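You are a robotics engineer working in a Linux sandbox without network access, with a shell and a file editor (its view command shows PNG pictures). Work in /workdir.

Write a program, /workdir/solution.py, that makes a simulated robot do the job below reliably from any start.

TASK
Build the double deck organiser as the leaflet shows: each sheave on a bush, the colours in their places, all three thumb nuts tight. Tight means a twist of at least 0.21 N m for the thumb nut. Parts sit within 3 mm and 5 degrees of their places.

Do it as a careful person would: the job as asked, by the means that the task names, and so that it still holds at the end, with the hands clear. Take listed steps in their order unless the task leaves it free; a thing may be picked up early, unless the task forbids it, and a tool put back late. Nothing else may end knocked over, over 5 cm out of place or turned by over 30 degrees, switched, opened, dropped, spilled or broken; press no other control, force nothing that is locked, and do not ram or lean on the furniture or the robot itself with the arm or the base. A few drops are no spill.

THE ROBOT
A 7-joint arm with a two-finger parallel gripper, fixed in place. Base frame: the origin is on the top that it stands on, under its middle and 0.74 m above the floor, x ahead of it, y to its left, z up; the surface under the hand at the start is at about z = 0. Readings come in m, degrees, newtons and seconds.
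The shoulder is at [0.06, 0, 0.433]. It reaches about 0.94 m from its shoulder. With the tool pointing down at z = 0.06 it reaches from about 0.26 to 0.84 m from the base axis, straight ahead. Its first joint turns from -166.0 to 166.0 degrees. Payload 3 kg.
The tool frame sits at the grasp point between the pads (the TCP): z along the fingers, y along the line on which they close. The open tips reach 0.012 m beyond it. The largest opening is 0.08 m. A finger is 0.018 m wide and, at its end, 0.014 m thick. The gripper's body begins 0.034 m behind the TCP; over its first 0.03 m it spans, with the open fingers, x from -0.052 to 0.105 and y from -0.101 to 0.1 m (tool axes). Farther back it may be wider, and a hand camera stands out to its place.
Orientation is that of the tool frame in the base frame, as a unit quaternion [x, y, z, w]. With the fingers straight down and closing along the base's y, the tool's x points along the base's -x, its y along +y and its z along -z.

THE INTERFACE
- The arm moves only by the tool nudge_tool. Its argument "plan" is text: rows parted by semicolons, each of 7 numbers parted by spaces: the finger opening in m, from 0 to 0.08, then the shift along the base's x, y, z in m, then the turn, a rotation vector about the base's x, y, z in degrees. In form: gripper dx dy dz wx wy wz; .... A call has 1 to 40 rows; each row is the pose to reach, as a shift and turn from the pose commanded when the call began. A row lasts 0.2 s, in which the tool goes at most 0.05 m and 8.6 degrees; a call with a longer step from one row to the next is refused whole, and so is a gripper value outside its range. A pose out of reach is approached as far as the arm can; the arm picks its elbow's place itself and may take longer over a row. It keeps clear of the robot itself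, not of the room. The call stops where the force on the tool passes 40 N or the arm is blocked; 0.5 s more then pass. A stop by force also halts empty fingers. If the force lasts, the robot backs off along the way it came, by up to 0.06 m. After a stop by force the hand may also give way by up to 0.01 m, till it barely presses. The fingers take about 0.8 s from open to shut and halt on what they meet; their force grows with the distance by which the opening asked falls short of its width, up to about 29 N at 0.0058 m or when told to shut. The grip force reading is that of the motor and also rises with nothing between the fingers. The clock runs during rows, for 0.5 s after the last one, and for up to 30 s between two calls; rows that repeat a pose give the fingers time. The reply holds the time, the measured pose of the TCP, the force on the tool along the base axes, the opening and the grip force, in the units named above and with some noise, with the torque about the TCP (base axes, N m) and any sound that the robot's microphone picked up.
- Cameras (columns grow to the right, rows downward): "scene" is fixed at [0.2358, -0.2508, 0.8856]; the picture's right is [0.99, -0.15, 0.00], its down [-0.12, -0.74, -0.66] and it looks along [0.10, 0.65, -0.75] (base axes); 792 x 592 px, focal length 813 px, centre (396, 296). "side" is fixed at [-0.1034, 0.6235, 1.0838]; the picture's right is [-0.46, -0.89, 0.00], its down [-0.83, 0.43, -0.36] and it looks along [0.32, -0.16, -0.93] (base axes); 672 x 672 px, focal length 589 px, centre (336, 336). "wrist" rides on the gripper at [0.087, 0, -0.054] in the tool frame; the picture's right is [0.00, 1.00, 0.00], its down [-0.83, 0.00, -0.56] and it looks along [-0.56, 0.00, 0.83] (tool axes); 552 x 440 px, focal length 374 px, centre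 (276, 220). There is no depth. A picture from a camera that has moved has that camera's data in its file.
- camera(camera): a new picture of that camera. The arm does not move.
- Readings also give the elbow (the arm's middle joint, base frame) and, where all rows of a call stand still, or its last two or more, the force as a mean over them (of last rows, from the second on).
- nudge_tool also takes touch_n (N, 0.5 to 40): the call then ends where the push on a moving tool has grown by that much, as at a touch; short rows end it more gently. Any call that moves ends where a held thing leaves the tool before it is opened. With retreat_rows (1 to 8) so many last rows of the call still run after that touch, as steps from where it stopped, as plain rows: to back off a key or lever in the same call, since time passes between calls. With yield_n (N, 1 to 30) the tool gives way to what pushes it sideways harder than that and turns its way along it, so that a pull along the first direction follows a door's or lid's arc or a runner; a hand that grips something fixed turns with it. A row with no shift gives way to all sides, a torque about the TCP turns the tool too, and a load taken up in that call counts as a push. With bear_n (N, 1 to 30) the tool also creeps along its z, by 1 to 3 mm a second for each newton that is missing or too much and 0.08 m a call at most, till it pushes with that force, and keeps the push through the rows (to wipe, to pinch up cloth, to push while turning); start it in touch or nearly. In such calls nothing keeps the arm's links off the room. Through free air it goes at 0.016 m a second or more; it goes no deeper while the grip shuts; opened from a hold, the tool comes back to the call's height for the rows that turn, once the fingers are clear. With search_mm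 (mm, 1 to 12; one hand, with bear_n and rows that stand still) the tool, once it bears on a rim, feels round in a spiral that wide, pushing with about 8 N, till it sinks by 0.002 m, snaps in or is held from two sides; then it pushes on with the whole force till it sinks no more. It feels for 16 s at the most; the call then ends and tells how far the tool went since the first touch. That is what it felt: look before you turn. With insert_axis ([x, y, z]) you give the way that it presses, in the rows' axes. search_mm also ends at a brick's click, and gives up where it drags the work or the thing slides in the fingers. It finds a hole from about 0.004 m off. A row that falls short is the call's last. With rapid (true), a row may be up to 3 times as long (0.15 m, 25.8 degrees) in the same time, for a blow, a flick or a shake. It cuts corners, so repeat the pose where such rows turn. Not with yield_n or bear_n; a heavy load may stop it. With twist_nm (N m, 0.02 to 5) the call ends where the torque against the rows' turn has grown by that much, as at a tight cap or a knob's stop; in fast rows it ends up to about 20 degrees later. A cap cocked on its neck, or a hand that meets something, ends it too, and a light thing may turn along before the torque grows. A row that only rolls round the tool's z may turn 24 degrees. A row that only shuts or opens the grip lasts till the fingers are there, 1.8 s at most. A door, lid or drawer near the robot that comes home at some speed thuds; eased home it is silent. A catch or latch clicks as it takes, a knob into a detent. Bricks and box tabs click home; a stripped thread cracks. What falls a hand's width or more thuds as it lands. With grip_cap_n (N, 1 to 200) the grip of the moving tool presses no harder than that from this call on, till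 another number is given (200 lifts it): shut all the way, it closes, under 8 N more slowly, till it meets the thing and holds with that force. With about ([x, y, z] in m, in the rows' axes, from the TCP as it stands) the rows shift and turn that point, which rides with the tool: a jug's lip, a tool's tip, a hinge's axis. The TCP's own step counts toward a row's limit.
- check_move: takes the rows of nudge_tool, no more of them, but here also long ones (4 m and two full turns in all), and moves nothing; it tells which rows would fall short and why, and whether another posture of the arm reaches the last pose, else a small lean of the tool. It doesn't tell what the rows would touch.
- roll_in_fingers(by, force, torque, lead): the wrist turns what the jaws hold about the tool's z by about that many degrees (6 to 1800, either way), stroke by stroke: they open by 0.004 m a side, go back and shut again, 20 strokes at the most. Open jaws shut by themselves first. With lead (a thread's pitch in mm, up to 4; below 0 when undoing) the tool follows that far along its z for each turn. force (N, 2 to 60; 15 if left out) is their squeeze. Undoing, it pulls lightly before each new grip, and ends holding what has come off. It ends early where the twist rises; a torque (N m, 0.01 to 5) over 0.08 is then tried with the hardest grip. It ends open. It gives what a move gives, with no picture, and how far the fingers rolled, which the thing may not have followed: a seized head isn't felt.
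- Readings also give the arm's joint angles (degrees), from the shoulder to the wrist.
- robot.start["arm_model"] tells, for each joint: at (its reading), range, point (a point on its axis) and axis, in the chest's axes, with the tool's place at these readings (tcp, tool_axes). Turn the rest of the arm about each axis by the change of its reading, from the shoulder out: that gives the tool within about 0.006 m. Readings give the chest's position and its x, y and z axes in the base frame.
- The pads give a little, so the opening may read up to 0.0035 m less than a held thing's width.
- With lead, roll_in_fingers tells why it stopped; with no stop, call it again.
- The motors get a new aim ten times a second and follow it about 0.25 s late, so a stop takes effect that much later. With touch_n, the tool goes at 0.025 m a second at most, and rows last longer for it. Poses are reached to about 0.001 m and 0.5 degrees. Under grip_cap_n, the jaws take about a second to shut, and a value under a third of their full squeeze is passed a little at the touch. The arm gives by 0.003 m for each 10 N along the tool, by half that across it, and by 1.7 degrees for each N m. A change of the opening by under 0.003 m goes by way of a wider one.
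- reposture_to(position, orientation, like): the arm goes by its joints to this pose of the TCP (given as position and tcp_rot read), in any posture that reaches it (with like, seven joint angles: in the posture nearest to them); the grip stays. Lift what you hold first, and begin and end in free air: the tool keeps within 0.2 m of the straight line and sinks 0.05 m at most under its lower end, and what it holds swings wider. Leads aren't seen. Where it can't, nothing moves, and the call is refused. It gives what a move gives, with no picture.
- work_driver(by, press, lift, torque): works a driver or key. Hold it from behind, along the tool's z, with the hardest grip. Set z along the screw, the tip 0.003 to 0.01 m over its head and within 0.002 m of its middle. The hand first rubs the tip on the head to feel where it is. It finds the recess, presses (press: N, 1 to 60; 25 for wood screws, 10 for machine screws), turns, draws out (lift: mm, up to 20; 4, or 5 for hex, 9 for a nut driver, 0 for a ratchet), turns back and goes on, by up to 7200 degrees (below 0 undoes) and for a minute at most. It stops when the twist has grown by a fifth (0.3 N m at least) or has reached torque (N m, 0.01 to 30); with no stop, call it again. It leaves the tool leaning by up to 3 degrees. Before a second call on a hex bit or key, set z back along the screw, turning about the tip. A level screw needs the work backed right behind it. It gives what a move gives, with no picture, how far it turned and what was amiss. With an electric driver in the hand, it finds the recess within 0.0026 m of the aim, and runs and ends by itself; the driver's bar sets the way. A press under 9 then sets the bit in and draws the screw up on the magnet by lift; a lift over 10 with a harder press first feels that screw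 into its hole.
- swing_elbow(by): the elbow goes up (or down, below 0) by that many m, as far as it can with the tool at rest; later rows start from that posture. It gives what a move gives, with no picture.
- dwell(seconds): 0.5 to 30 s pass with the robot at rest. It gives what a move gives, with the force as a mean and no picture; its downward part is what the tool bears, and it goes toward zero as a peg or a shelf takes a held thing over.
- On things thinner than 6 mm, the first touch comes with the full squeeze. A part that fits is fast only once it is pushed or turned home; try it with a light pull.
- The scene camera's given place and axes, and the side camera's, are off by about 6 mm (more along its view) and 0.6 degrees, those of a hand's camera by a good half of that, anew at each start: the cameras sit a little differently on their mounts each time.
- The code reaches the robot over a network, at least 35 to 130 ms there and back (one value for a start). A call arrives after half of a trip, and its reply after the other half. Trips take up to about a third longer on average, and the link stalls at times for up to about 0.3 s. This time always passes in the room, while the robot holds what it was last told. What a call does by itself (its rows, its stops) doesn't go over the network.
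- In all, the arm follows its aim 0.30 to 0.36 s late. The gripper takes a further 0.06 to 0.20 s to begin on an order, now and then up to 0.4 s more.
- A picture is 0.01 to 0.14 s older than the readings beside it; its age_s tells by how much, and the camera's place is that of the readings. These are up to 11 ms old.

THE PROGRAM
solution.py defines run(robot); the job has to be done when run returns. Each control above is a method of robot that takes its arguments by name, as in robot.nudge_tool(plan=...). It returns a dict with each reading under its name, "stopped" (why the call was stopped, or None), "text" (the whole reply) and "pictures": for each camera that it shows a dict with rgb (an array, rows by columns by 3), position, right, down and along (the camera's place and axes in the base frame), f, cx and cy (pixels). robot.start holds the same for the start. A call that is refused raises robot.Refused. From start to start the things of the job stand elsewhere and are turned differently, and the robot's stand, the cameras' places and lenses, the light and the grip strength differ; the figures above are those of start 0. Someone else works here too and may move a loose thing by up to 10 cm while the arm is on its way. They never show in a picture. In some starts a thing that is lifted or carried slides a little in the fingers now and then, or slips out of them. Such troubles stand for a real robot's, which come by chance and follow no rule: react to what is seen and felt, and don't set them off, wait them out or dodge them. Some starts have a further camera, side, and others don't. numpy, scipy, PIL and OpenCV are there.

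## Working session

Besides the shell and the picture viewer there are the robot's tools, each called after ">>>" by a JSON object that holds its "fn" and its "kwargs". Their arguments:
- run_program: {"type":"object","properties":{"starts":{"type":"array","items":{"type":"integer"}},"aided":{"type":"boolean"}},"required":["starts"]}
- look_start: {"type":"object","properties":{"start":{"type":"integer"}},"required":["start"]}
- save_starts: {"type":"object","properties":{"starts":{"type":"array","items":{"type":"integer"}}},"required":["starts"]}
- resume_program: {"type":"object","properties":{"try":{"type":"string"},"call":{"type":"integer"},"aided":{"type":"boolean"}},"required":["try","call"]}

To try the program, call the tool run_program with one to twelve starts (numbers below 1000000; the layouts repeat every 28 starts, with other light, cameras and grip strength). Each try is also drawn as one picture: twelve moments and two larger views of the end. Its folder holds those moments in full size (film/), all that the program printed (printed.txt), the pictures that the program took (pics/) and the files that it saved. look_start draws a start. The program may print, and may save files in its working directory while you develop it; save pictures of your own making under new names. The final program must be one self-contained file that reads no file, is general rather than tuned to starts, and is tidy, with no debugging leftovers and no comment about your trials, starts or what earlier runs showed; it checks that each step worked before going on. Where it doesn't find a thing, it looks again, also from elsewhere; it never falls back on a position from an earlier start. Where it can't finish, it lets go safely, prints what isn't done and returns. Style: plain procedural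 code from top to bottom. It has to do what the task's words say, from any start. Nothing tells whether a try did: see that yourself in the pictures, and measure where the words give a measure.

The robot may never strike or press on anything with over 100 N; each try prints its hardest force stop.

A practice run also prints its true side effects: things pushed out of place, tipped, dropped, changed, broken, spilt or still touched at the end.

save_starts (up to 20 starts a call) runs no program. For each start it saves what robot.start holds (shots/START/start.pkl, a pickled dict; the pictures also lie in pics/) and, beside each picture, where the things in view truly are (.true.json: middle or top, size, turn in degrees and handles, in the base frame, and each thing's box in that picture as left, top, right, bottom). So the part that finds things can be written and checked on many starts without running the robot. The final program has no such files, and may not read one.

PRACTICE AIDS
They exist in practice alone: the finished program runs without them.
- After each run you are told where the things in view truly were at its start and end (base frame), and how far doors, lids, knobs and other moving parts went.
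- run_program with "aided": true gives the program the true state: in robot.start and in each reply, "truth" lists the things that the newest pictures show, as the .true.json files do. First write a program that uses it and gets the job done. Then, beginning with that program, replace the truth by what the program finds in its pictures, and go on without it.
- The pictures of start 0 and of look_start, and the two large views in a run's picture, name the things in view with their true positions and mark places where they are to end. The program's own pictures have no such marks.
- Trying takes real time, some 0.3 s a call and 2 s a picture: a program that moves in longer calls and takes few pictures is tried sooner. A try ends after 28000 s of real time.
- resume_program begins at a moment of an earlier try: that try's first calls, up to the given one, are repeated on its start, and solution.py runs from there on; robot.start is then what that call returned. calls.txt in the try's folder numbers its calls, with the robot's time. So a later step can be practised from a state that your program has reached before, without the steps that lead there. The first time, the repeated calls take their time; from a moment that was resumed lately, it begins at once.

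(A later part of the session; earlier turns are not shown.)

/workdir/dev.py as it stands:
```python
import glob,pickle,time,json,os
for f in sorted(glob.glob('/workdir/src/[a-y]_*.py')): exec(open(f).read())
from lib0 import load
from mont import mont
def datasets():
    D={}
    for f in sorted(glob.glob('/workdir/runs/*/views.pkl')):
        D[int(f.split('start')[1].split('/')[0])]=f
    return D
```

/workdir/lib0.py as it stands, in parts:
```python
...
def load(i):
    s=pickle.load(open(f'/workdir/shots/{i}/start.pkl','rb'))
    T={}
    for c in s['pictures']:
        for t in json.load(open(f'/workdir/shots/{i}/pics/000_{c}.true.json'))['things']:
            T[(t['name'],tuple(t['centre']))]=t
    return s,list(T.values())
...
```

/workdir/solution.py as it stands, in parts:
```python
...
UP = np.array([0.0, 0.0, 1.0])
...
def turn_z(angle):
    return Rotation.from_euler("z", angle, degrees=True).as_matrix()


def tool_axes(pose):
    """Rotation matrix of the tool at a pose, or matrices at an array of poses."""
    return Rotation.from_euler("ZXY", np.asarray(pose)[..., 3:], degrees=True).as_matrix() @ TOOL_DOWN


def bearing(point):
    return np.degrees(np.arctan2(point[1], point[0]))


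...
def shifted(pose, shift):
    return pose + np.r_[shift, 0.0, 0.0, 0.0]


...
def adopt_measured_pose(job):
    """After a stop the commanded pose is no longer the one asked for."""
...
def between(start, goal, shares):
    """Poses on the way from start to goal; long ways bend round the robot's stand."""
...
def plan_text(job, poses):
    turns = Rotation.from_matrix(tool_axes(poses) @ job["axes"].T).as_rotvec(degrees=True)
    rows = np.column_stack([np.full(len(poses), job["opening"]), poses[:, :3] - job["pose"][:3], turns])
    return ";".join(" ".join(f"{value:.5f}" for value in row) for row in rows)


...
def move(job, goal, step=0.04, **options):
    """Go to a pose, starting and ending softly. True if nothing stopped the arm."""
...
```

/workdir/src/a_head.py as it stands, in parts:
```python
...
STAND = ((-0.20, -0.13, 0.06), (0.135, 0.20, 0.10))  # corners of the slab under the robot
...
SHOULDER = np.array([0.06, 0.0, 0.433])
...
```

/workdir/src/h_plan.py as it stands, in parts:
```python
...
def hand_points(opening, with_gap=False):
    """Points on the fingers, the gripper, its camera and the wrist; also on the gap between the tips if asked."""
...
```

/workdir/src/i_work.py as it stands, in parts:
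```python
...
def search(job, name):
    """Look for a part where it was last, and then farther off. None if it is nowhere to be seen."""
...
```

```bash
cd /workdir && grep -n "^#" runs/021_start4/log.txt | cut -c1-230 | sed -n 1,54p | grep -v "inhand\|slide\|insert"; grep -n "LOSS" -B8 runs/021_start4/log.txt | tail -10 | cut -c1-250
```

```text
23:#1 survey base=[ 0.3751  0.4254 89.9925] support=945 n=17
26:#2 close shift=[ 0.  -0.4  0. ] seen=(0.3669,0.6213,0.0075 t0 s0.85 err[ 0  0 -1] T0)
28:#3 grip name=bush cost=1.3 width=0.02 opening=0.032 square=True pose=[  0.3669   0.6213   0.015  125.      -0.       0.    ]
44:#7 feel name=bush excess=0.3 force=[0.7, 0.2, 0.5] touched=True
48:#8 close shift=[-0.2 -0.4  0. ] seen=(0.3265,0.6331,0.0075 t0 s0.83 err[ 0  0 -1] T0)
50:#9 grip name=bush cost=1.3 width=0.02 opening=0.032 square=True pose=[ 0.3265  0.6331  0.015  90.     -0.      0.    ]
68:#14 feel name=bush excess=0.3 force=[-1.1, -0.9, 5.1] touched=True
72:#15 close shift=[-0.4 -0.4  0. ] seen=(0.1100,0.4245,0.0075 t0 s0.86 err[ 0  0 -1] T0)
74:#16 grip name=bush cost=1.3 width=0.02 opening=0.032 square=True pose=[ 0.11    0.4245  0.015  50.     -0.      0.    ]
90:#20 feel name=bush excess=0.2 force=[0.8, -0.3, -0.2] touched=True
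94:#21 close shift=[-0.2 -0.8  0. ] seen=(0.3858,0.2542,0.0070 t0 s0.84 err[ 0 -1  0] T0)
96:#22 grip name=red sheave cost=1.6 width=0.05 opening=0.062 square=True pose=[  0.3858   0.2542   0.015  130.      -0.       0.    ]
102:#24 LOSS name=red sheave pose=[  0.387   0.256   0.091 130.098   0.048  -0.104]
109:#25 search name=red sheave place=[0.387 0.256 0.008] (0.3867,0.2555,0.0070 t0 s0.88 err[1 1 0] T0)
113:#26 inspect name=red sheave n=3 exp=(0.3867,0.2555,0.0070 t0 s0.88 err[1 1 0] T0) seen=(0.3865,0.2552,0.0070 t0 s1.00 err[1 0 0] T0)
116:#27 grip name=red sheave cost=1.9 width=0.05 opening=0.056 square=True pose=[ 0.3865  0.2552  0.015  51.3414 -0.      0.    ]
134:#31 feel name=red sheave excess=0.2 force=[0.3, 0.6, 1.1] touched=True
139:#32 close shift=[ 0.  -0.4  0. ] seen=(0.3067,0.1837,0.0070 t0 s0.90 err[0 0 0] T0)
141:#33 grip name=white sheave cost=5.2 width=0.05 opening=0.062 square=True pose=[  0.305    0.1873   0.015  -65.      -0.       0.    ]
158:#37 feel name=white sheave excess=0.3 force=[0.3, 0.8, 0.3] touched=True
195:#38 close shift=[-0.2 -0.4  0. ] seen=(0.2046,0.1594,0.0070 t0 s0.89 err[0 0 0] T0)
233:#39 grip name=green sheave cost=15.7 width=0.05 opening=0.08 square=False pose=[  0.2025   0.1743   0.0177 225.      -0.     -25.    ]
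238:#40 LOSS name=green sheave pose=[  0.201   0.174   0.102 225.091  -0.265 -25.015]
244:#41 search name=green sheave place=[0.201 0.174 0.008] (0.1948,0.1692,0.0070 t0 s0.74 err[1 0 0] T0)
251:#42 inspect name=green sheave n=3 exp=(0.1948,0.1692,0.0070 t0 s0.74 err[47 41  0] T0) seen=-
252:#43 search name=green sheave place=[0.201 0.174 0.008] (0.1940,0.1690,0.0070 t0 s0.83 err[46 41  0] T0)
256:#44 search name=green sheave place=[0.201 0.174 0.008] (0.1497,0.1291,0.0070 t0 s0.60 err[2 1 0] T0)
264:#45 inspect name=green sheave n=3 exp=(0.1497,0.1291,0.0070 t0 s0.60 err[2 1 0] T0) seen=-
265:#46 search name=green sheave place=[0.201 0.174 0.008] (0.1494,0.1285,0.0070 t0 s0.66 err[1 1 0] T0)
269:#47 search name=green sheave place=[0.401 0.174 0.008] (0.1492,0.1290,0.0070 t0 s0.48 err[1 1 0] T0)
270:#48 search name=green sheave place=[0.401 0.174 0.008] 
274:#49 search name=green sheave place=[ 0.201 -0.025  0.088] (0.1499,0.1289,0.0070 t0 s0.59 err[2 1 0] T0)
275:#50 search name=green sheave place=[ 0.201 -0.025  0.088] (0.1490,0.1298,0.0070 t0 s0.60 err[1 2 0] T0) (0.1576,0.1165,0.0067 t48 s0.50 err[ 10 -11   0] T0) (0.1747,0.1069,0.0249 t48 s0.45 err[ 27 -21  18] T0)
297:#51 inspect name=green sheave n=3 exp=(0.1576,0.1165,0.0067 t48 s0.50 err[ 10 -11   0] T0) seen=(0.1490,0.1280,0.0070 t0 s0.62 err[1 0 0] T0)
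298:#52 drag name=green sheave choice=None
306:#53 inspect name=green sheave n=3 exp=(0.1490,0.1280,0.0070 t0 s0.62 err[1 0 0] T0) seen=-
311:#54 search name=green sheave place=[0.149 0.128 0.008] (0.1497,0.1289,0.0070 t0 s0.60 err[2 1 0] T0)
--
230-  274 check  row 10 (row 10: the arm would meet the robot's body; short by 0.045 m and 0.0 degrees; another posture of the arm reaches the last pose)
231-  275 check  row 3, 4 (row 3: joint 3, 4, 7 at its end (1 is at the shoulder); short by 0.014 m and 0.0 degrees; another posture of the arm reaches the last pose)
232-  277 nudge 2  t351/311 [0.2029, 0.1736, 0.1039] F[-0.1, 0.0, 0.9] o0.0798 j3 6 j7 -177 el 0.72  
233-#39 grip name=green sheave cost=15.7 width=0.05 opening=0.08 square=False pose=[  0.2025   0.1743   0.0177 225.      -0.     -25.    ]
234-  278 nudge 5 {'touch_n': 6.0} t354/313 [0.2023, 0.1744, 0.0384] F[-0.2, 0.8, -1.0] o0.0798 j3 3 j7 -174 el 0.66  
235-  279 nudge 7 {'touch_n': 4.0} t356/314 [0.202, 0.174, 0.0174] F[0.2, -0.5, -0.4] o0.0798 j3 2 j7 -176 el 0.63  
236-  280 nudge 1  t358/315 [0.2021, 0.174, 0.0174] F[-0.2, 0.2, 0.2] o0.0486 j3 2 j7 -176 el 0.63  
237-  281 nudge 7  t361/317 [0.2012, 0.1745, 0.1017] F[0.2, -0.3, -0.3] o0.0001 j3 7 j7 -176 el 0.72 stopped in row 7: the held thing left the tool; the commanded pose is now the measured one 
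238:#40 LOSS name=green sheave pose=[  0.201   0.174   0.102 225.091  -0.265 -25.015]
```

View /workdir/runs/021_start4/film.png

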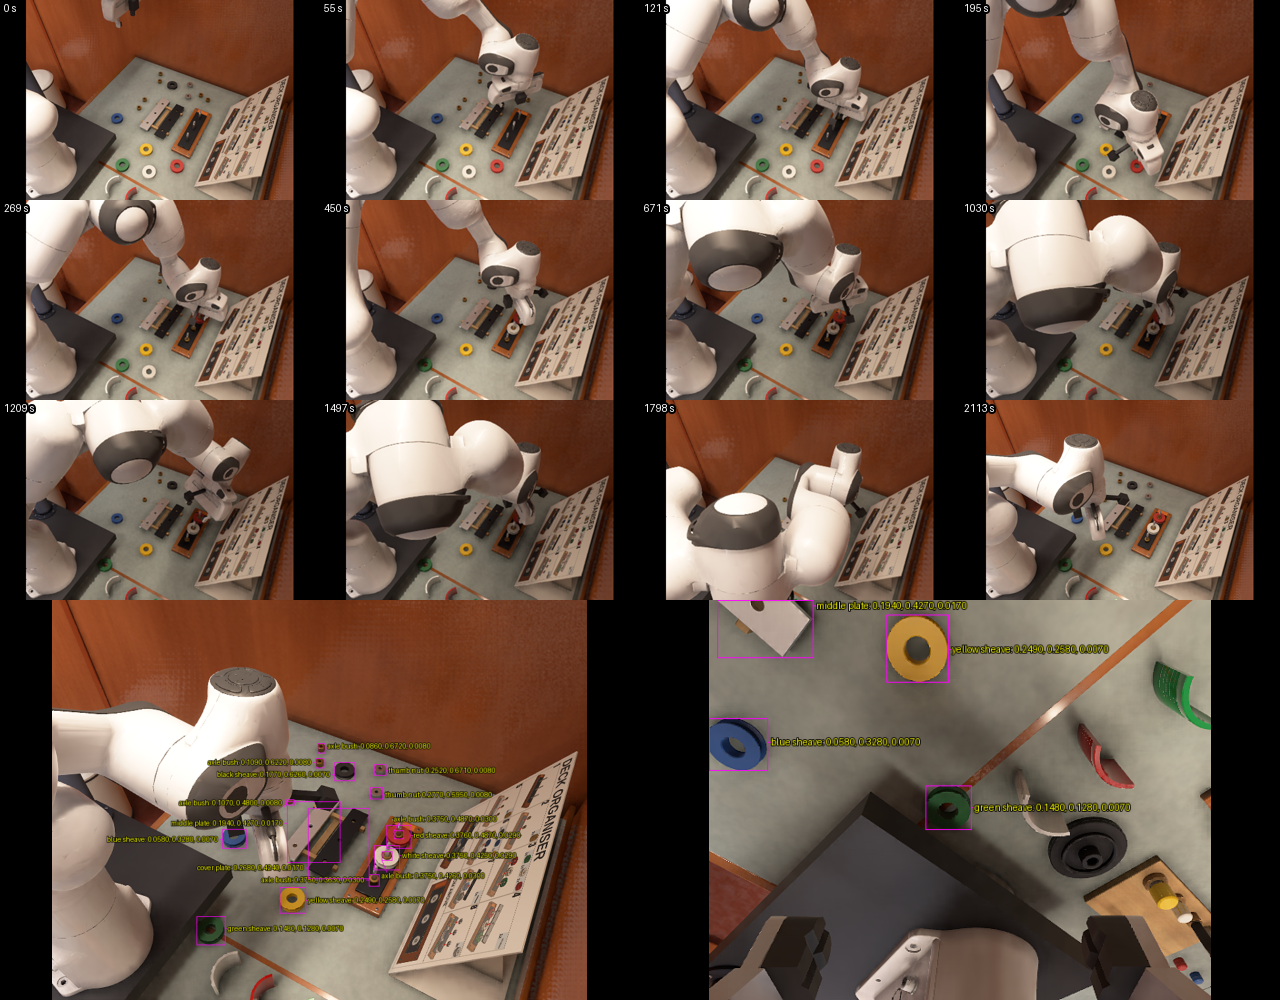

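```bash
cd /workdir && sed -n '159,256p' runs/021_start4/log.txt | sed 's/another posture of the arm reaches the last pose/ALT/; s/the arm would meet the robot.s body/BODY/; s/(1 is at the shoulder)//; s/short by//; s/ m and//; s/degrees//' | cut -c1-170 | awk '{ if ($2=="check") { k=$0; sub(/^ *[0-9]+ check +row [0-9, ]*/,"",k); print $1, substr(k,1,70) } else print }' | awk 'NR<=12 || NR>34' | head -80
```

```text
  202 nudge 6  t317/240 [0.3751, 0.4255, 0.12] F[0.2, 1.0, 0.1] o0.0284 j3 -18 j7 -55 el 0.65  
203 (row 4: BODY;  0.058 0.0 ; no clear posture reaches the last pose from
204 (row 6: BODY;  0.053 0.0 ; no clear posture reaches the last pose from
205 (row 5: BODY;  0.055 0.0 ; no clear posture reaches the last pose from
206 (row 6: BODY;  0.058 0.0 ; no clear posture reaches the last pose from
207 (row 8: BODY;  0.057 0.0 ; no clear posture reaches the last pose from
208 (row 6: BODY;  0.055 0.0 ; no clear posture reaches the last pose from
209 (row 4: BODY;  0.049 0.0 ; no clear posture reaches the last pose from
210 (row 7: BODY;  0.046 0.0 ; no clear posture reaches the last pose from
211 (row 6: BODY;  0.046 0.0 ; no clear posture reaches the last pose from
212 (row 6: BODY;  0.049 0.0 ; no clear posture reaches the last pose from
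213 (row 9: BODY;  0.048 0.0 ; no clear posture reaches the last pose from
  237 nudge 16  t338/270 [0.2034, 0.175, 0.1041] F[-0.1, 0.2, 0.3] o0.0284 j3 6 j7 -177 el 0.71  
  238 nudge 1  t339/271 [0.2034, 0.1751, 0.1041] F[-0.8, -0.3, -0.7] o0.0798 j3 6 j7 -177 el 0.71  
#38 close shift=[-0.2 -0.4  0. ] seen=(0.2046,0.1594,0.0070 t0 s0.89 err[0 0 0] T0)
240 (row 3: BODY;  0.051 0.0 ; no clear posture reaches the last pose from
241 (row 9: BODY;  0.047 0.0 ; no clear posture reaches the last pose from
242 (row 7: BODY;  0.047 0.0 ; no clear posture reaches the last pose from
243 (row 5: BODY;  0.049 0.0 ; no clear posture reaches the last pose from
244 (row 11: BODY;  0.048 0.0 ; no clear posture reaches the last pose fro
245 (row 3: BODY;  0.001 35.0 ; no clear posture reaches the last pose fro
246 (row 3: BODY;  0.002 22.0 ; no clear posture reaches the last pose fro
247 (row 10: BODY;  0.014 0.0 ; no clear posture reaches the last pose fro
248 (row 8: BODY;  0.014 0.0 ; no clear posture reaches the last pose from
249 (row 6: BODY;  0.011 0.0 ; no clear posture reaches the last pose from
250 (row 12: BODY;  0.013 0.0 ; no clear posture reaches the last pose fro
251 (row 2: BODY;  0.0 5.0 ; no clear posture reaches the last pose from h
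252 (row 3: BODY;  0.001 22.0 ; no clear posture reaches the last pose fro
253 (row 10: BODY;  0.005 0.0 ; no clear posture reaches the last pose fro
254 (row 8: BODY;  0.008 0.0 ; no clear posture reaches the last pose from
255 (row 6: BODY;  0.006 0.0 ; no clear posture reaches the last pose from
256 (row 12: BODY;  0.009 0.0 ; no clear posture reaches the last pose fro
257 (row 3: BODY;  0.001 44.0 ; no clear posture reaches the last pose fro
258 (row 8: joint 7 at its end ;  0.001 58.0 ; no clear posture reaches th
259 (row 7: joint 7 at its end ;  0.0 48.0 ; no clear posture reaches the 
260 (row 6: BODY;  0.0 52.0 ; no clear posture reaches the last pose from 
261 (row 9: joint 7 at its end ;  0.001 58.0 ; no clear posture reaches th
262 (row 3: joint 4 at its end ;  0.001 15.0 ; no clear posture reaches th
263 (row 3: BODY;  0.001 31.0 ; no clear posture reaches the last pose fro
264 (row 5: BODY;  0.065 0.0 ; ALT)
265 (row 11: BODY;  0.063 0.0 ; ALT)
266 (row 9: BODY;  0.066 0.0 ; ALT)
267 (row 5: joint 5, 6 at its end ;  0.002 44.0 ; ALT)
268 (row 13: BODY;  0.068 0.0 ; ALT)
269 (row 2: BODY;  0.001 10.0 ; ALT)
270 (row 2: BODY;  0.045 0.0 ; ALT)
271 (row 8: BODY;  0.041 0.0 ; ALT)
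272 (row 6: BODY;  0.048 0.0 ; ALT)
273 (row 4: BODY;  0.051 0.0 ; ALT)
274 (row 10: BODY;  0.045 0.0 ; ALT)
275 (row 3: joint 3, 4, 7 at its end ;  0.014 0.0 ; ALT)
  277 nudge 2  t351/311 [0.2029, 0.1736, 0.1039] F[-0.1, 0.0, 0.9] o0.0798 j3 6 j7 -177 el 0.72  
#39 grip name=green sheave cost=15.7 width=0.05 opening=0.08 square=False pose=[  0.2025   0.1743   0.0177 225.      -0.     -25.    ]
  278 nudge 5 {'touch_n': 6.0} t354/313 [0.2023, 0.1744, 0.0384] F[-0.2, 0.8, -1.0] o0.0798 j3 3 j7 -174 el 0.66  
  279 nudge 7 {'touch_n': 4.0} t356/314 [0.202, 0.174, 0.0174] F[0.2, -0.5, -0.4] o0.0798 j3 2 j7 -176 el 0.63  
  280 nudge 1  t358/315 [0.2021, 0.174, 0.0174] F[-0.2, 0.2, 0.2] o0.0486 j3 2 j7 -176 el 0.63  
  281 nudge 7  t361/317 [0.2012, 0.1745, 0.1017] F[0.2, -0.3, -0.3] o0.0001 j3 7 j7 -176 el 0.72 stopped in row 7: the held thing left the tool; the commanded pose is now
#40 LOSS name=green sheave pose=[  0.201   0.174   0.102 225.091  -0.265 -25.015]
  282 nudge 2  t362/317 [0.2012, 0.175, 0.1201] F[-0.4, 0.7, 0.1] o0.0001 j3 8 j7 -177 el 0.73  
  283 nudge 1  t363/318 [0.2013, 0.1751, 0.1201] F[0.1, -0.3, 0.1] o0.0798 j3 8 j7 -177 el 0.73  
  285 nudge 10  t366/319 [0.2953, 0.2671, 0.2659] F[0.6, -1.0, 0.4] o0.0798 j3 9 j7 -179 el 0.76  
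  288 nudge 12  t370/322 [0.3657, 0.1301, 0.3264] F[-0.6, -0.1, 0.1] o0.0798 j3 4 j7 -144 el 0.75  
  291 nudge 17  t374/326 [0.2006, 0.2002, 0.2309] F[0.1, 0.0, -0.4] o0.0798 j3 72 j7 -42 el 0.72  
#41 search name=green sheave place=[0.201 0.174 0.008] (0.1948,0.1692,0.0070 t0 s0.74 err[1 0 0] T0)
  294 nudge 15  t379/330 [0.3745, 0.4257, 0.1502] F[-0.5, -0.3, -0.5] o0.0798 j3 132 j7 -47 el 0.59  
  295 nudge 4  t380/331 [0.3755, 0.4246, 0.1501] F[-0.2, -0.2, 0.5] o0.0798 j3 132 j7 -38 el 0.58  
  296 nudge 15  t384/333 [0.2038, 0.2022, 0.0885] F[-0.1, -0.2, 0.1] o0.0798 j3 136 j7 -43 el 0.66  
  299 nudge 14  t388/336 [0.2562, 0.2198, 0.1752] F[-0.5, 0.6, -0.6] o0.0798 j3 93 j7 -88 el 0.74  
  300 nudge 14  t391/338 [0.3056, 0.2334, 0.2644] F[0.0, 0.3, 0.3] o0.0798 j3 40 j7 -183 el 0.75  
  303 nudge 4  t393/340 [0.2864, 0.2601, 0.265] F[0.8, 0.4, -0.2] o0.0798 j3 39 j7 -192 el 0.75  
#42 inspect name=green sheave n=3 exp=(0.1948,0.1692,0.0070 t0 s0.74 err[47 41  0] T0) seen=-
#43 search name=green sheave place=[0.201 0.174 0.008] (0.1940,0.1690,0.0070 t0 s0.83 err[46 41  0] T0)
  306 nudge 2  t424/396 [0.2937, 0.2676, 0.2669] F[-0.1, 0.7, -0.5] o0.0798 j3 40 j7 -191 el 0.75  
  309 nudge 12  t428/399 [0.3671, 0.1304, 0.3259] F[0.0, -0.3, -1.0] o0.0798 j3 33 j7 -159 el 0.73  
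  312 nudge 17  t432/402 [0.2003, 0.199, 0.2294] F[-0.1, 0.2, -0.4] o0.0798 j3 77 j7 -47 el 0.70  
#44 search name=green sheave place=[0.201 0.174 0.008] (0.1497,0.1291,0.0070 t0 s0.60 err[2 1 0] T0)
```

```bash
cd /workdir && cat > src/z_reach.py <<'E'


import pickle, time
def trace(*a, **k): pass
def run(robot):
    job = {"robot": robot, "reading": robot.start, "opening": 0.08, "held": None}
    adopt_measured_pose(job)
    here = job["pose"]; side = np.sign(here[1])
    move(job, np.r_[here[:2], 0.4, here[3:]])
    job["reading"] = robot.reposture_to(position=[0.42, 0.1 * side, 0.36], orientation=Rotation.from_matrix(tool_axes([0, 0, 0, 15 * side, 0, 0])).as_quat().tolist(), like=[15.0 * side, -10.0, 0.0, 152.0, 0.0, 38.0, 0.0])
    adopt_measured_pose(job)
    rng = np.random.default_rng(int(side + 5)); out = []; t0 = time.time()
    def ask(ws):
        ends = [job["pose"], *ws]; poses = []
        for a, b in zip(ends, ends[1:]):
            count = 1 + int(abs(b[3] - a[3]) / 50)
            poses.extend(between(a, b, np.arange(1, count + 1) / count))
        r = robot.check_move(plan=plan_text(job, np.array(poses)))
        out.append((np.array(poses), r))
    for b in (0, 20, 40):
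        for tilt in (0, -15, 15):
            a = np.r_[turn_z(b * side) @ [0.6, 0, 0.02], b * side, 0, tilt]
            ask([a, np.r_[turn_z(b * side) @ [1.0, 0, 0.02], a[3:]]])
    for n in range(1100):
        if time.time() - t0 > 780: break
        if rng.random() < 0.6: xy = np.array([0.135 + rng.uniform(0.0, 0.13), side * rng.uniform(0, 0.22)])
        else: xy = np.array([rng.uniform(0.0, 0.22), (0.2 if side > 0 else -0.13) + side * rng.uniform(0.0, 0.13)])
        yaw = bearing(xy) + rng.uniform(-95, 185)
        roll = rng.choice([0, 0, 0, 12, -12, 28, -28]); tilt = rng.choice([0, 0, 0, 0, 12, -12, 25, -25, -40, 43, 60])
        p = np.r_[xy, 0.015, yaw, roll, tilt]
        far = np.r_[xy + 0.16 * xy / np.linalg.norm(xy), 0.015, yaw, roll, tilt]
        ask([shifted(far, 0.15 * UP), far, p] if n % 2 else [shifted(far, 0.15 * UP), shifted(p, 0.15 * UP), p])
    pickle.dump((out, robot.start["arm_model"]), open("reach.pkl", "wb")); print(len(out))
E
cat src/[a-y]_*.py src/z_reach.py > solution.py
python3 - <<'E'
import json,glob,numpy as np
for s in range(28):
    P={}
    for f in glob.glob(f'/workdir/shots/{s}/pics/*.true.json'):
        d=json.load(open(f)); d=d if isinstance(d,list) else d.get('things',d)
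        for t in d:
            c=t.get('centre') or t.get('middle')
            if c and any(k in t['name'] for k in('bush','sheave','nut')): P[tuple(np.round(c[:2],3))]=t['name']
    r=[(round(float(np.hypot(max(x-.135,-.2-x,0),max(y-.2,-.13-y,0))),3),n,(float(x),float(y))) for (x,y),n in P.items()]
    print(s,[x for x in sorted(r) if x[0]<.125])
E
```

```text
0 [(0.091, 'yellow sheave', (0.226, 0.195)), (0.104, 'black sheave', (0.14, 0.304))]
1 [(0.056, 'green sheave', (0.17, 0.244)), (0.12, 'red sheave', (0.085, 0.32))]
2 [(0.072, 'black sheave', (0.207, 0.138)), (0.107, 'green sheave', (0.242, 0.048))]
3 [(0.11, 'green sheave', (0.245, 0.146))]
4 [(0.07, 'green sheave', (0.205, 0.159))]
5 [(0.054, 'red sheave', (0.177, 0.234))]
6 [(0.063, 'green sheave', (0.092, 0.263)), (0.103, 'yellow sheave', (0.238, 0.165)), (0.105, 'red sheave', (0.206, 0.277))]
7 [(0.121, 'white sheave', (0.116, -0.251))]
8 [(0.059, 'green sheave', (0.194, 0.163))]
9 [(0.056, 'yellow sheave', (0.191, -0.069))]
10 [(0.069, 'green sheave', (0.109, 0.269)), (0.076, 'red sheave', (0.191, 0.252)), (0.079, 'axle bush', (0.214, 0.151))]
11 [(0.053, 'green sheave', (0.089, 0.253)), (0.08, 'black sheave', (0.172, 0.271)), (0.102, 'yellow sheave', (0.237, 0.158))]
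12 [(0.09, 'yellow sheave', (0.225, 0.158))]
13 [(0.026, 'blue sheave', (0.161, -0.068))]
14 [(0.1, 'black sheave', (0.201, 0.275)), (0.112, 'green sheave', (0.247, 0.187))]
15 []
16 []
17 [(0.072, 'axle bush', (0.204, 0.219)), (0.109, 'green sheave', (0.083, 0.309))]
18 [(0.113, 'red sheave', (0.234, 0.255))]
19 [(0.115, 'black sheave', (0.25, 0.093))]
20 [(0.104, 'green sheave', (0.115, 0.304)), (0.106, 'black sheave', (0.226, 0.255))]
21 [(0.101, 'black sheave', (0.128, -0.231)), (0.112, 'green sheave', (0.007, -0.242))]
22 [(0.082, 'axle bush', (0.131, 0.282)), (0.086, 'black sheave', (0.185, 0.27))]
23 [(0.077, 'green sheave', (0.212, 0.033))]
24 [(0.081, 'red sheave', (0.216, 0.193))]
25 [(0.082, 'green sheave', (0.173, -0.203))]
26 [(0.081, 'green sheave', (0.197, -0.182)), (0.107, 'black sheave', (0.242, -0.088))]
27 [(0.035, 'green sheave', (0.166, 0.217)), (0.119, 'yellow sheave', (0.254, 0.165))]
```

>>> {"fn": "run_program", "kwargs": {"starts": [4,26], "aided": true}}

```text
start 4: the program ran to its end; ended at 64 s after 1029 calls; force stops 0; side effects: none; picture: runs/022_start4/film.png
truly, at the start (base frame, m): axle bush middle [0.326, 0.633, 0.008], turned -56.0 degrees; red sheave middle [0.386, 0.255, 0.007], turned 141.0 degrees; axle bush middle [0.107, 0.48, 0.008], turned -169.0 degrees; white sheave middle [0.307, 0.184, 0.007], turned 1.0 degrees; axle bush middle [0.086, 0.672, 0.008], turned 142.0 degrees; green sheave middle [0.205, 0.159, 0.007], turned -86.0 degrees; middle plate middle [0.194, 0.427, 0.017], turned -93.0 degrees; axle bush middle [0.11, 0.424, 0.008], turned -47.0 degrees; yellow sheave middle [0.249, 0.258, 0.007], turned -63.0 degrees; axle bush middle [0.109, 0.622, 0.008], turned 114.0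 degrees; blue sheave middle [0.058, 0.328, 0.007], turned 128.0 degrees; axle bush middle [0.367, 0.621, 0.008], turned -8.0 degrees; black sheave middle [0.177, 0.626, 0.007], turned -179.0 degrees; cover plate middle [0.268, 0.424, 0.017], turned -93.0 degrees; thumb nut middle [0.252, 0.671, 0.008], turned 52.0 degrees; thumb nut middle [0.277, 0.595, 0.008], turned 142.0 degrees
truly, at the end (base frame, m): axle bush middle [0.326, 0.633, 0.008], turned -56.0 degrees; red sheave middle [0.386, 0.255, 0.007], turned 141.0 degrees; axle bush middle [0.107, 0.48, 0.008], turned -169.0 degrees; white sheave middle [0.307, 0.184, 0.007], turned 1.0 degrees; axle bush middle [0.086, 0.672, 0.008], turned 142.0 degrees; green sheave middle [0.205, 0.159, 0.007], turned -86.0 degrees; middle plate middle [0.194, 0.427, 0.017], turned -93.0 degrees; yellow sheave middle [0.249, 0.258, 0.007], turned -63.0 degrees; axle bush middle [0.109, 0.622, 0.008], turned 114.0 degrees; axle bush middle [0.367, 0.621, 0.008], turned -8.0 degrees; black sheave middle [0.177, 0.626, 0.007], turned -179.0 degrees; cover plate middle [0.268, 0.424, 0.017], turned -93.0 degrees; thumb nut middle [0.252, 0.671, 0.008], turned 52.0 degrees; thumb nut middle [0.277, 0.595, 0.008], turned 142.0 degrees; thumb nut middle [0.513, 0.685, 0.008], turned 173.0 degrees; green lens middle [0.38, 0.072, 0.025], turned -90.0 degrees
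1027

start 26: the program ran to its end; ended at 102 s after 1111 calls; force stops 0; side effects: none; picture: runs/022_start26/film.png
truly, at the start (base frame, m): axle bush middle [0.189, -0.246, 0.008], turned 112.0 degrees; red sheave middle [0.253, -0.266, 0.007], turned -172.0 degrees; axle bush middle [0.578, -0.411, 0.008], turned 110.0 degrees; white sheave middle [0.128, -0.475, 0.007], turned 27.0 degrees; axle bush middle [0.605, -0.326, 0.008], turned -148.0 degrees; green sheave middle [0.197, -0.182, 0.007], turned 175.0 degrees; middle plate middle [0.408, -0.188, 0.017], turned -172.0 degrees; axle bush middle [0.694, -0.536, 0.008], turned -99.0 degrees; yellow sheave middle [0.272, -0.342, 0.007], turned -69.0 degrees; axle bush middle [0.484, -0.092, 0.008], turned 120.0 degrees; blue sheave middle [0.218, -0.421, 0.007], turned 101.0 degrees; axle bush middle [0.654, -0.337, 0.008], turned -32.0 degrees; black sheave middle [0.242, -0.088, 0.007], turned -20.0 degrees; cover plate middle [0.419, -0.261, 0.017], turned -172.0 degrees; thumb nut middle [0.529, -0.12, 0.008], turned 169.0 degrees; thumb nut middle [0.626, -0.412, 0.008], turned -113.0 degrees
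truly, at the end (base frame, m): axle bush middle [0.189, -0.246, 0.008], turned 112.0 degrees; red sheave middle [0.253, -0.266, 0.007], turned -172.0 degrees; axle bush middle [0.578, -0.411, 0.008], turned 110.0 degrees; white sheave middle [0.128, -0.475, 0.007], turned 27.0 degrees; axle bush middle [0.605, -0.326, 0.008], turned -148.0 degrees; green sheave middle [0.197, -0.182, 0.007], turned 175.0 degrees; middle plate middle [0.408, -0.188, 0.017], turned -172.0 degrees; axle bush middle [0.694, -0.536, 0.008], turned -99.0 degrees; yellow sheave middle [0.272, -0.342, 0.007], turned -69.0 degrees; axle bush middle [0.484, -0.092, 0.008], turned 120.0 degrees; blue sheave middle [0.218, -0.421, 0.007], turned 101.0 degrees; axle bush middle [0.654, -0.337, 0.008], turned -32.0 degrees; black sheave middle [0.242, -0.088, 0.007], turned -20.0 degrees; cover plate middle [0.419, -0.261, 0.017], turned -172.0 degrees; thumb nut middle [0.529, -0.12, 0.008], turned 169.0 degrees; thumb nut middle [0.626, -0.412, 0.008], turned -113.0 degrees
1109
```

```bash
cd /workdir && cat > r1.py <<'E'
from conv import *
import re, collections
D=[]
for s in (4,26):
    out,model=pickle.load(open(f'runs/022_start{s}/reach.pkl','rb'))
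    if s==4: print(model)
    for P,r in out[:9]:
        m=re.search(r'short by ([\d.]+) m and ([\d.]+) deg',r); p=P[-1].copy(); d=(P[-1]-P[-2])[:3]; d/=np.linalg.norm(d); p[:3]-=d*float(m.group(1))
        axes = tool_axes(p); flange = p[:3] - 0.21 * axes[:, 2] - SHOULDER; inward = -flange + axes[:, 2] * (flange @ axes[:, 2])
        print(round(np.linalg.norm(flange + 0.088 * inward / np.linalg.norm(inward)),4), r[:120] if s==4 else '')
    D+=out[9:]
C=collections.Counter(re.sub(r'[\d.,]+','',r)[:170] for _,r in D)
for k,v in C.most_common(12): print(v,k)
pickle.dump(D,open('v/reach.pkl','wb'))
E
python3 r1.py
```

```text
{'at': [95.09, 1.65, -0.12, 125.84, 0.0, 52.52, 94.94], 'range': [[-164.0, 164.0], [-99.0, 99.0], [-164.0, 164.0], [6.0, 174.0], [-164.0, 164.0], [-33.0, 179.0], [-209.0, 119.0]], 'point': [[0.06, 0.0, 0.0], [0.06, 0.0, 0.0], [0.0592, 0.009, 0.3159], [0.0521, 0.0912, 0.3135], [0.0213, 0.4448, 0.1453], [0.0213, 0.4448, 0.1453], [0.0137, 0.5324, 0.0383]], 'axis': [[0.0, 0.0, 1.0], [-0.9961, -0.0886, 0.0], [-0.0025, 0.0286, 0.9996], [-0.9962, -0.0866, -0.0001], [-0.0687, 0.7905, -0.6086], [-0.9962, -0.0866, -0.0001], [0.0001, -0.0001, -1.0]], 'slides': [False, False, False, False, False, False, False], 'tcp': [0.0137, 0.5324, -0.0617], 'tool_axes': [[-1.0, -0.0005, -0.0001], [-0.0005, 1.0, -0.0001], [0.0001, -0.0001, -1.0]]}Traceback (most recent call last):
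  File "/workdir/r1.py", line 8, in <module>
    m=re.search(r'short by ([\d.]+) m and ([\d.]+) deg',r); p=P[-1].copy(); d=(P[-1]-P[-2])[:3]; d/=np.linalg.norm(d); p[:3]-=d*float(m.group(1))
    return _compile(pattern, flags).search(string)
           ~~~~~~~~~~~~~~~~~~~~~~~~~~~~~~~^^^^^^^^
TypeError: expected string or bytes-like object, got 'dict'
```

```bash
cd /workdir && python3 - <<'E'
import pickle
out,model=pickle.load(open('runs/022_start4/reach.pkl','rb'))
print(out[0][1]); print(out[12][1]); print(out[13][1])
E
grep -n "def objection" -A12 src/b_move.py | tail -4; grep -n "objection" src_v1/*.py | head -3; grep -n "check_move" -A2 src_v1/*.py
```

```text
{'stopped': None, 'text': 'would fall short: row 2 (row 2: the arm is stretched; short by 0.163 m and 0.0 degrees; no clear posture reaches the last pose from here)', 'would fall short': 'row 2 (row 2: the arm is stretched; short by 0.163 m and 0.0 degrees; no clear posture reaches the last pose from here)', 'truth': [{'name': 'axle bush', 'centre': [0.326, 0.633, 0.008], 'size': [0.02, 0.02, 0.015], 'yaw': -56.0, 'tilt': 0, 'foot_top_z': [0.0, 0.015]}, {'name': 'red sheave', 'centre': [0.386, 0.255, 0.007], 'size': [0.05, 0.05, 0.014], 'yaw': 141.0, 'tilt': 0, 'foot_top_z': [0.0, 0.014]}, {'name': 'axle bush', 'centre': [0.107, 0.48, 0.008], 'size': [0.02, 0.02, 0.015], 'yaw': -169.0, 'tilt': 0, 'foot_top_z': [0.0, 0.015]}, {'name': 'white sheave', 'centre': [0.307, 0.184, 0.007], 'size': [0.05, 0.05, 0.014], 'yaw': 1.0, 'tilt': 0, 'foot_top_z': [0.0, 0.014]}, {'name': 'axle bush', 'centre': [0.086, 0.672, 0.008], 'size': [0.02, 0.02, 0.015], 'yaw': 142.0, 'tilt': 0, 'foot_top_z': [0.0, 0.015]}, {'name': 'green sheave', 'centre': [0.205, 0.159, 0.007], 'size': [0.05, 0.05, 0.014], 'yaw': -86.0, 'tilt': 0,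 'foot_top_z': [0.0, 0.014]}, {'name': 'middle plate', 'centre': [0.194, 0.427, 0.017], 'size': [0.19, 0.04, 0.006], 'yaw': -93.0, 'tilt': 0, 'foot_top_z': [0.014, 0.02]}, {'name': 'axle bush', 'centre': [0.11, 0.424, 0.008], 'size': [0.02, 0.02, 0.015], 'yaw': -47.0, 'tilt': 0, 'foot_top_z': [0.0, 0.015]}, {'name': 'yellow sheave', 'centre': [0.249, 0.258, 0.007], 'size': [0.05, 0.05, 0.014], 'yaw': -63.0, 'tilt': 0, 'foot_top_z': [0.0, 0.014]}, {'name': 'axle bush', 'centre': [0.109, 0.622, 0.008], 'size': [0.02, 0.02, 0.015], 'yaw': 114.0, 'tilt': 0, 'foot_top_z': [0.0, 0.015]}, {'name': 'blue sheave', 'centre': [0.058, 0.328, 0.007], 'size': [0.05, 0.05, 0.014], 'yaw': 128.0, 'tilt': 0, 'foot_top_z': [0.0, 0.014]}, {'name': 'axle bush', 'centre': [0.367, 0.621, 0.008], 'size': [0.02, 0.02, 0.015], 'yaw': -8.0, 'tilt': 0, 'foot_top_z': [0.0, 0.015]}, {'name': 'black sheave', 'centre': [0.177, 0.626, 0.007], 'size': [0.05, 0.05, 0.014], 'yaw': -179.0, 'tilt': 0, 'foot_top_z': [0.0, 0.014]}, {'name': 'cover plate', 'centre': [0.268, 0.424, 0.017], 'size': [0.19, 0.04, 0.006], 'yaw': -93.0, 'tilt': 0, 'foot_top_z': [0.014, 0.02]}, {'name': 'thumb nut', 'centre': [0.252, 0.671, 0.008], 'size': [0.028, 0.028, 0.015], 'yaw': 52.0, 'tilt': 0, 'foot_top_z': [0.0, 0.015]}, {'name': 'thumb nut', 'centre': [0.277, 0.595, 0.008], 'size': [0.028, 0.028, 0.015], 'yaw': 142.0, 'tilt': 0, 'foot_top_z': [0.0, 0.015]}], 'pictures': {}}
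{'stopped': None, 'text': "would fall short: row 5, 6, 7 (row 5: the arm would meet the robot's body; short by 0.031 m and 92.0 degrees; no clear posture reaches the last pose from here)", 'would fall short': "row 5, 6, 7 (row 5: the arm would meet the robot's body; short by 0.031 m and 92.0 degrees; no clear posture reaches the last pose from here)", 'truth': [{'name': 'axle bush', 'centre': [0.326, 0.633, 0.008], 'size': [0.02, 0.02, 0.015], 'yaw': -56.0, 'tilt': 0, 'foot_top_z': [0.0, 0.015]}, {'name': 'red sheave', 'centre': [0.386, 0.255, 0.007], 'size': [0.05, 0.05, 0.014], 'yaw': 141.0, 'tilt': 0, 'foot_top_z': [0.0, 0.014]}, {'name': 'axle bush', 'centre': [0.107, 0.48, 0.008], 'size': [0.02, 0.02, 0.015], 'yaw': -169.0, 'tilt': 0, 'foot_top_z': [0.0, 0.015]}, {'name': 'white sheave', 'centre': [0.307, 0.184, 0.007], 'size': [0.05, 0.05, 0.014], 'yaw': 1.0, 'tilt': 0, 'foot_top_z': [0.0, 0.014]}, {'name': 'axle bush', 'centre': [0.086, 0.672, 0.008], 'size': [0.02, 0.02, 0.015], 'yaw': 142.0, 'tilt': 0, 'foot_top_z': [0.0, 0.015]}, {'name': 'green sheave', 'centre': [0.205, 0.159, 0.007], 'size': [0.05, 0.05, 0.014], 'yaw': -86.0, 'tilt': 0, 'foot_top_z': [0.0, 0.014]}, {'name': 'middle plate', 'centre': [0.194, 0.427, 0.017], 'size': [0.19, 0.04, 0.006], 'yaw': -93.0, 'tilt': 0, 'foot_top_z': [0.014, 0.02]}, {'name': 'axle bush', 'centre': [0.11, 0.424, 0.008], 'size': [0.02, 0.02, 0.015], 'yaw': -47.0, 'tilt': 0, 'foot_top_z': [0.0, 0.015]}, {'name': 'yellow sheave', 'centre': [0.249, 0.258, 0.007], 'size': [0.05, 0.05, 0.014], 'yaw': -63.0, 'tilt': 0, 'foot_top_z': [0.0, 0.014]}, {'name': 'axle bush', 'centre': [0.109, 0.622, 0.008], 'size': [0.02, 0.02, 0.015], 'yaw': 114.0, 'tilt': 0, 'foot_top_z': [0.0, 0.015]}, {'name': 'blue sheave', 'centre': [0.058, 0.328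, 0.007], 'size': [0.05, 0.05, 0.014], 'yaw': 128.0, 'tilt': 0, 'foot_top_z': [0.0, 0.014]}, {'name': 'axle bush', 'centre': [0.367, 0.621, 0.008], 'size': [0.02, 0.02, 0.015], 'yaw': -8.0, 'tilt': 0, 'foot_top_z': [0.0, 0.015]}, {'name': 'black sheave', 'centre': [0.177, 0.626, 0.007], 'size': [0.05, 0.05, 0.014], 'yaw': -179.0, 'tilt': 0, 'foot_top_z': [0.0, 0.014]}, {'name': 'cover plate', 'centre': [0.268, 0.424, 0.017], 'size': [0.19, 0.04, 0.006], 'yaw': -93.0, 'tilt': 0, 'foot_top_z': [0.014, 0.02]}, {'name': 'thumb nut', 'centre': [0.252, 0.671, 0.008], 'size': [0.028, 0.028, 0.015], 'yaw': 52.0, 'tilt': 0, 'foot_top_z': [0.0, 0.015]}, {'name': 'thumb nut', 'centre': [0.277, 0.595, 0.008], 'size': [0.028, 0.028, 0.015], 'yaw': 142.0, 'tilt': 0, 'foot_top_z': [0.0, 0.015]}], 'pictures': {}}
{'stopped': None, 'text': 'would fall short: row 4, 5 (row 4: joint 4 at its end (1 is at the shoulder); short by 0.022 m and 0.0 degrees; no clear posture reaches the last pose from here)', 'would fall short': 'row 4, 5 (row 4: joint 4 at its end (1 is at the shoulder); short by 0.022 m and 0.0 degrees; no clear posture reaches the last pose from here)', 'truth': [{'name': 'axle bush', 'centre': [0.326, 0.633, 0.008], 'size': [0.02, 0.02, 0.015], 'yaw': -56.0, 'tilt': 0, 'foot_top_z': [0.0, 0.015]}, {'name': 'red sheave', 'centre': [0.386, 0.255, 0.007], 'size': [0.05, 0.05, 0.014], 'yaw': 141.0, 'tilt': 0, 'foot_top_z': [0.0, 0.014]}, {'name': 'axle bush', 'centre': [0.107, 0.48, 0.008], 'size': [0.02, 0.02, 0.015], 'yaw': -169.0, 'tilt': 0, 'foot_top_z': [0.0, 0.015]}, {'name': 'white sheave', 'centre': [0.307, 0.184, 0.007], 'size': [0.05, 0.05, 0.014], 'yaw': 1.0, 'tilt': 0, 'foot_top_z': [0.0, 0.014]}, {'name': 'axle bush', 'centre': [0.086, 0.672, 0.008], 'size': [0.02,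 0.02, 0.015], 'yaw': 142.0, 'tilt': 0, 'foot_top_z': [0.0, 0.015]}, {'name': 'green sheave', 'centre': [0.205, 0.159, 0.007], 'size': [0.05, 0.05, 0.014], 'yaw': -86.0, 'tilt': 0, 'foot_top_z': [0.0, 0.014]}, {'name': 'middle plate', 'centre': [0.194, 0.427, 0.017], 'size': [0.19, 0.04, 0.006], 'yaw': -93.0, 'tilt': 0, 'foot_top_z': [0.014, 0.02]}, {'name': 'axle bush', 'centre': [0.11, 0.424, 0.008], 'size': [0.02, 0.02, 0.015], 'yaw': -47.0, 'tilt': 0, 'foot_top_z': [0.0, 0.015]}, {'name': 'yellow sheave', 'centre': [0.249, 0.258, 0.007], 'size': [0.05, 0.05, 0.014], 'yaw': -63.0, 'tilt': 0, 'foot_top_z': [0.0, 0.014]}, {'name': 'axle bush', 'centre': [0.109, 0.622, 0.008], 'size': [0.02, 0.02, 0.015], 'yaw': 114.0, 'tilt': 0, 'foot_top_z': [0.0, 0.015]}, {'name': 'blue sheave', 'centre': [0.058, 0.328, 0.007], 'size': [0.05, 0.05, 0.014], 'yaw': 128.0, 'tilt': 0, 'foot_top_z': [0.0, 0.014]}, {'name': 'axle bush', 'centre': [0.367, 0.621, 0.008], 'size': [0.02, 0.02, 0.015], 'yaw': -8.0, 'tilt': 0, 'foot_top_z': [0.0, 0.015]}, {'name': 'black sheave', 'centre': [0.177, 0.626, 0.007], 'size': [0.05, 0.05, 0.014], 'yaw': -179.0, 'tilt': 0, 'foot_top_z': [0.0, 0.014]}, {'name': 'cover plate', 'centre': [0.268, 0.424, 0.017], 'size': [0.19, 0.04, 0.006], 'yaw': -93.0, 'tilt': 0, 'foot_top_z': [0.014, 0.02]}, {'name': 'thumb nut', 'centre': [0.252, 0.671, 0.008], 'size': [0.028, 0.028, 0.015], 'yaw': 52.0, 'tilt': 0, 'foot_top_z': [0.0, 0.015]}, {'name': 'thumb nut', 'centre': [0.277, 0.595, 0.008], 'size': [0.028, 0.028, 0.015], 'yaw': 142.0, 'tilt': 0, 'foot_top_z': [0.0, 0.015]}], 'pictures': {}}
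116-        count = 1 + int(max(np.linalg.norm(goal[:3] - start[:3]) / 0.15, abs(goal[3] - start[3]) / 50))
117-        poses.extend(between(start, goal, np.arange(1, count + 1) / count))
118-    answer = job["robot"].check_move(plan=plan_text(job, np.array(poses)))
119-    return answer if "would fall short" in answer else ""
src_v1/b_move.py:108:    return "would fall short" not in job["robot"].check_move(plan=plan_text(job, np.array(poses)))
--
src_v1/z_dev.py:28:            if name == "check_move":
src_v1/z_dev.py-29-                t = r if isinstance(r, str) else r.get("text")
src_v1/z_dev.py-30-                if "fall short" in t: print(f"  {s.n} check {t[:160]}", file=_LOG[0], flush=True)
```

```bash
cd /workdir && python3 - <<'E'
p='src/b_move.py'; s=open(p).read()
s=s.replace('''    answer = job["robot"].check_move(plan=plan_text(job, np.array(poses)))
    return answer if "would fall short" in answer else ""''','''    return job["robot"].check_move(plan=plan_text(job, np.array(poses))).get("would fall short", "")''')
open(p,'w').write(s)
E
cat > r1.py <<'E'
from conv import *
import re, collections
D=[]
for s in (4,26):
    out,model=pickle.load(open(f'runs/022_start{s}/reach.pkl','rb'))
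    out=[(P,r.get('would fall short','')) for P,r in out]
    W=[]
    for P,r in out[:9]:
        m=re.search(r'short by ([\d.]+) m and ([\d.]+) deg',r); p=P[-1].copy(); d=(P[-1]-P[-2])[:3]; d/=np.linalg.norm(d); p[:3]-=d*float(m.group(1))
        axes = tool_axes(p); flange = p[:3] - 0.21 * axes[:, 2] - SHOULDER; inward = -flange + axes[:, 2] * (flange @ axes[:, 2])
        W.append(round(float(np.linalg.norm(flange + 0.088 * inward / np.linalg.norm(inward))),4))
    print(W)
    D+=out[9:]
C=collections.Counter(re.sub(r'row [\d, ]+|short by.*degrees','',r)[:170] for _,r in D)
for k,v in C.most_common(12): print(v,k)
pickle.dump(D,open('v/reach.pkl','wb'))
E
python3 r1.py
```

```text
[0.7183, 0.7166, 0.7192, 0.7163, 0.7174, 0.7191, 0.7164, 0.7166, 0.7201]
[0.7192, 0.7175, 0.7202, 0.7182, 0.7165, 0.721, 0.7183, 0.7175, 0.7211]
613 
478 (: the arm would meet the robot's body;  about the base axes)
443 (: the arm would meet the robot's body; ; no clear posture reaches the last pose from here)
164 (: joint 4 at its end (1 is at the shoulder); ; no clear posture reaches the last pose from here)
115 (: joint 4 at its end (1 is at the shoulder);  about the base axes)
65 (: the arm would meet the robot's body; ; another posture of the arm reaches the last pose)
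35 (: joint 4 at its end (1 is at the shoulder); ; another posture of the arm reaches the last pose)
24 (: joint 5 at its end (1 is at the shoulder); ; no clear posture reaches the last pose from here)
19 (: joint 4, 7 at its end (1 is at the shoulder); ; another posture of the arm reaches the last pose)
15 (: joint 6 at its end (1 is at the shoulder);  about the base axes)
15 (: joint 2, 7 at its end (1 is at the shoulder); ; another posture of the arm reaches the last pose)
13 (: joint 4, 7 at its end (1 is at the shoulder); ; no clear posture reaches the last pose from here)
```

```bash
cd /workdir && cat > r2.py <<'E'
from conv import *
import re
D=pickle.load(open('v/reach.pkl','rb'))
print([r for _,r in D if 'about the base' in r][:2])
ok=[];st=[];j4=[]
for P,r in D:
    if not r: ok.append(P[-1]); continue
    m=re.search(r'\(row (\d+): (.*?); short by ([\d.]+) m and ([\d.]+) deg',r)
    if not m: continue
    k=int(m.group(1))-1
    if k==len(P)-1 and float(m.group(4))<1:
        p=P[k].copy(); d=(P[k]-P[k-1])[:3]; d/=np.linalg.norm(d); p[:3]-=d*float(m.group(3))
        (st if 'body' in m.group(2) else j4 if 'joint 4 at' in m.group(2) else []).append(np.r_[p,d])
ok,st,j4=map(np.array,(ok,st,j4)); print(len(ok),len(st),len(j4))
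pickle.dump((ok,st,j4),open('v/reach2.pkl','wb'))
pts=hand_points(0.08); lo,hi=map(np.array,STAND)
def dist(p):
    w=pts@tool_axes(p[:6]).T+p[:3]; g=np.maximum(np.maximum(lo-w,w-hi),0); d=np.linalg.norm(g,axis=1); i=d.argmin(); return d[i],pts[i],w[i]
def wrist(poses):
    axes = tool_axes(poses); flange = poses[:, :3] - 0.21 * axes[..., 2] - SHOULDER
    inward = -flange + axes[..., 2] * (flange * axes[..., 2]).sum(axis=1, keepdims=True)
    return np.linalg.norm(flange + 0.088 * inward / np.linalg.norm(inward, axis=1, keepdims=True), axis=1)
q=[0,1,5,10,25,50,75,90,95,99,100]
print('ok',np.percentile([dist(p)[0] for p in ok],q)); print('stop',np.percentile([dist(p)[0] for p in st],q))
print('j4 wrist',np.percentile(wrist(j4[:,:6]),q),'ok',np.percentile(wrist(ok),q))
import matplotlib; matplotlib.use('Agg')
E
python3 r2.py 2>&1 | tail -8
```

```text
613 715 0
ok [0.    0.    0.003 0.007 0.017 0.031 0.051 0.072 0.084 0.106 0.133]
stop [0.    0.    0.    0.    0.003 0.007 0.011 0.016 0.021 0.068 0.095]
Traceback (most recent call last):
  File "/workdir/r2.py", line 25, in <module>
    print('j4 wrist',np.percentile(wrist(j4[:,:6]),q),'ok',np.percentile(wrist(ok),q))
                                         ~~^^^^^^
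IndexError: too many indices for array: array is 1-dimensional, but 2 were indexed
```

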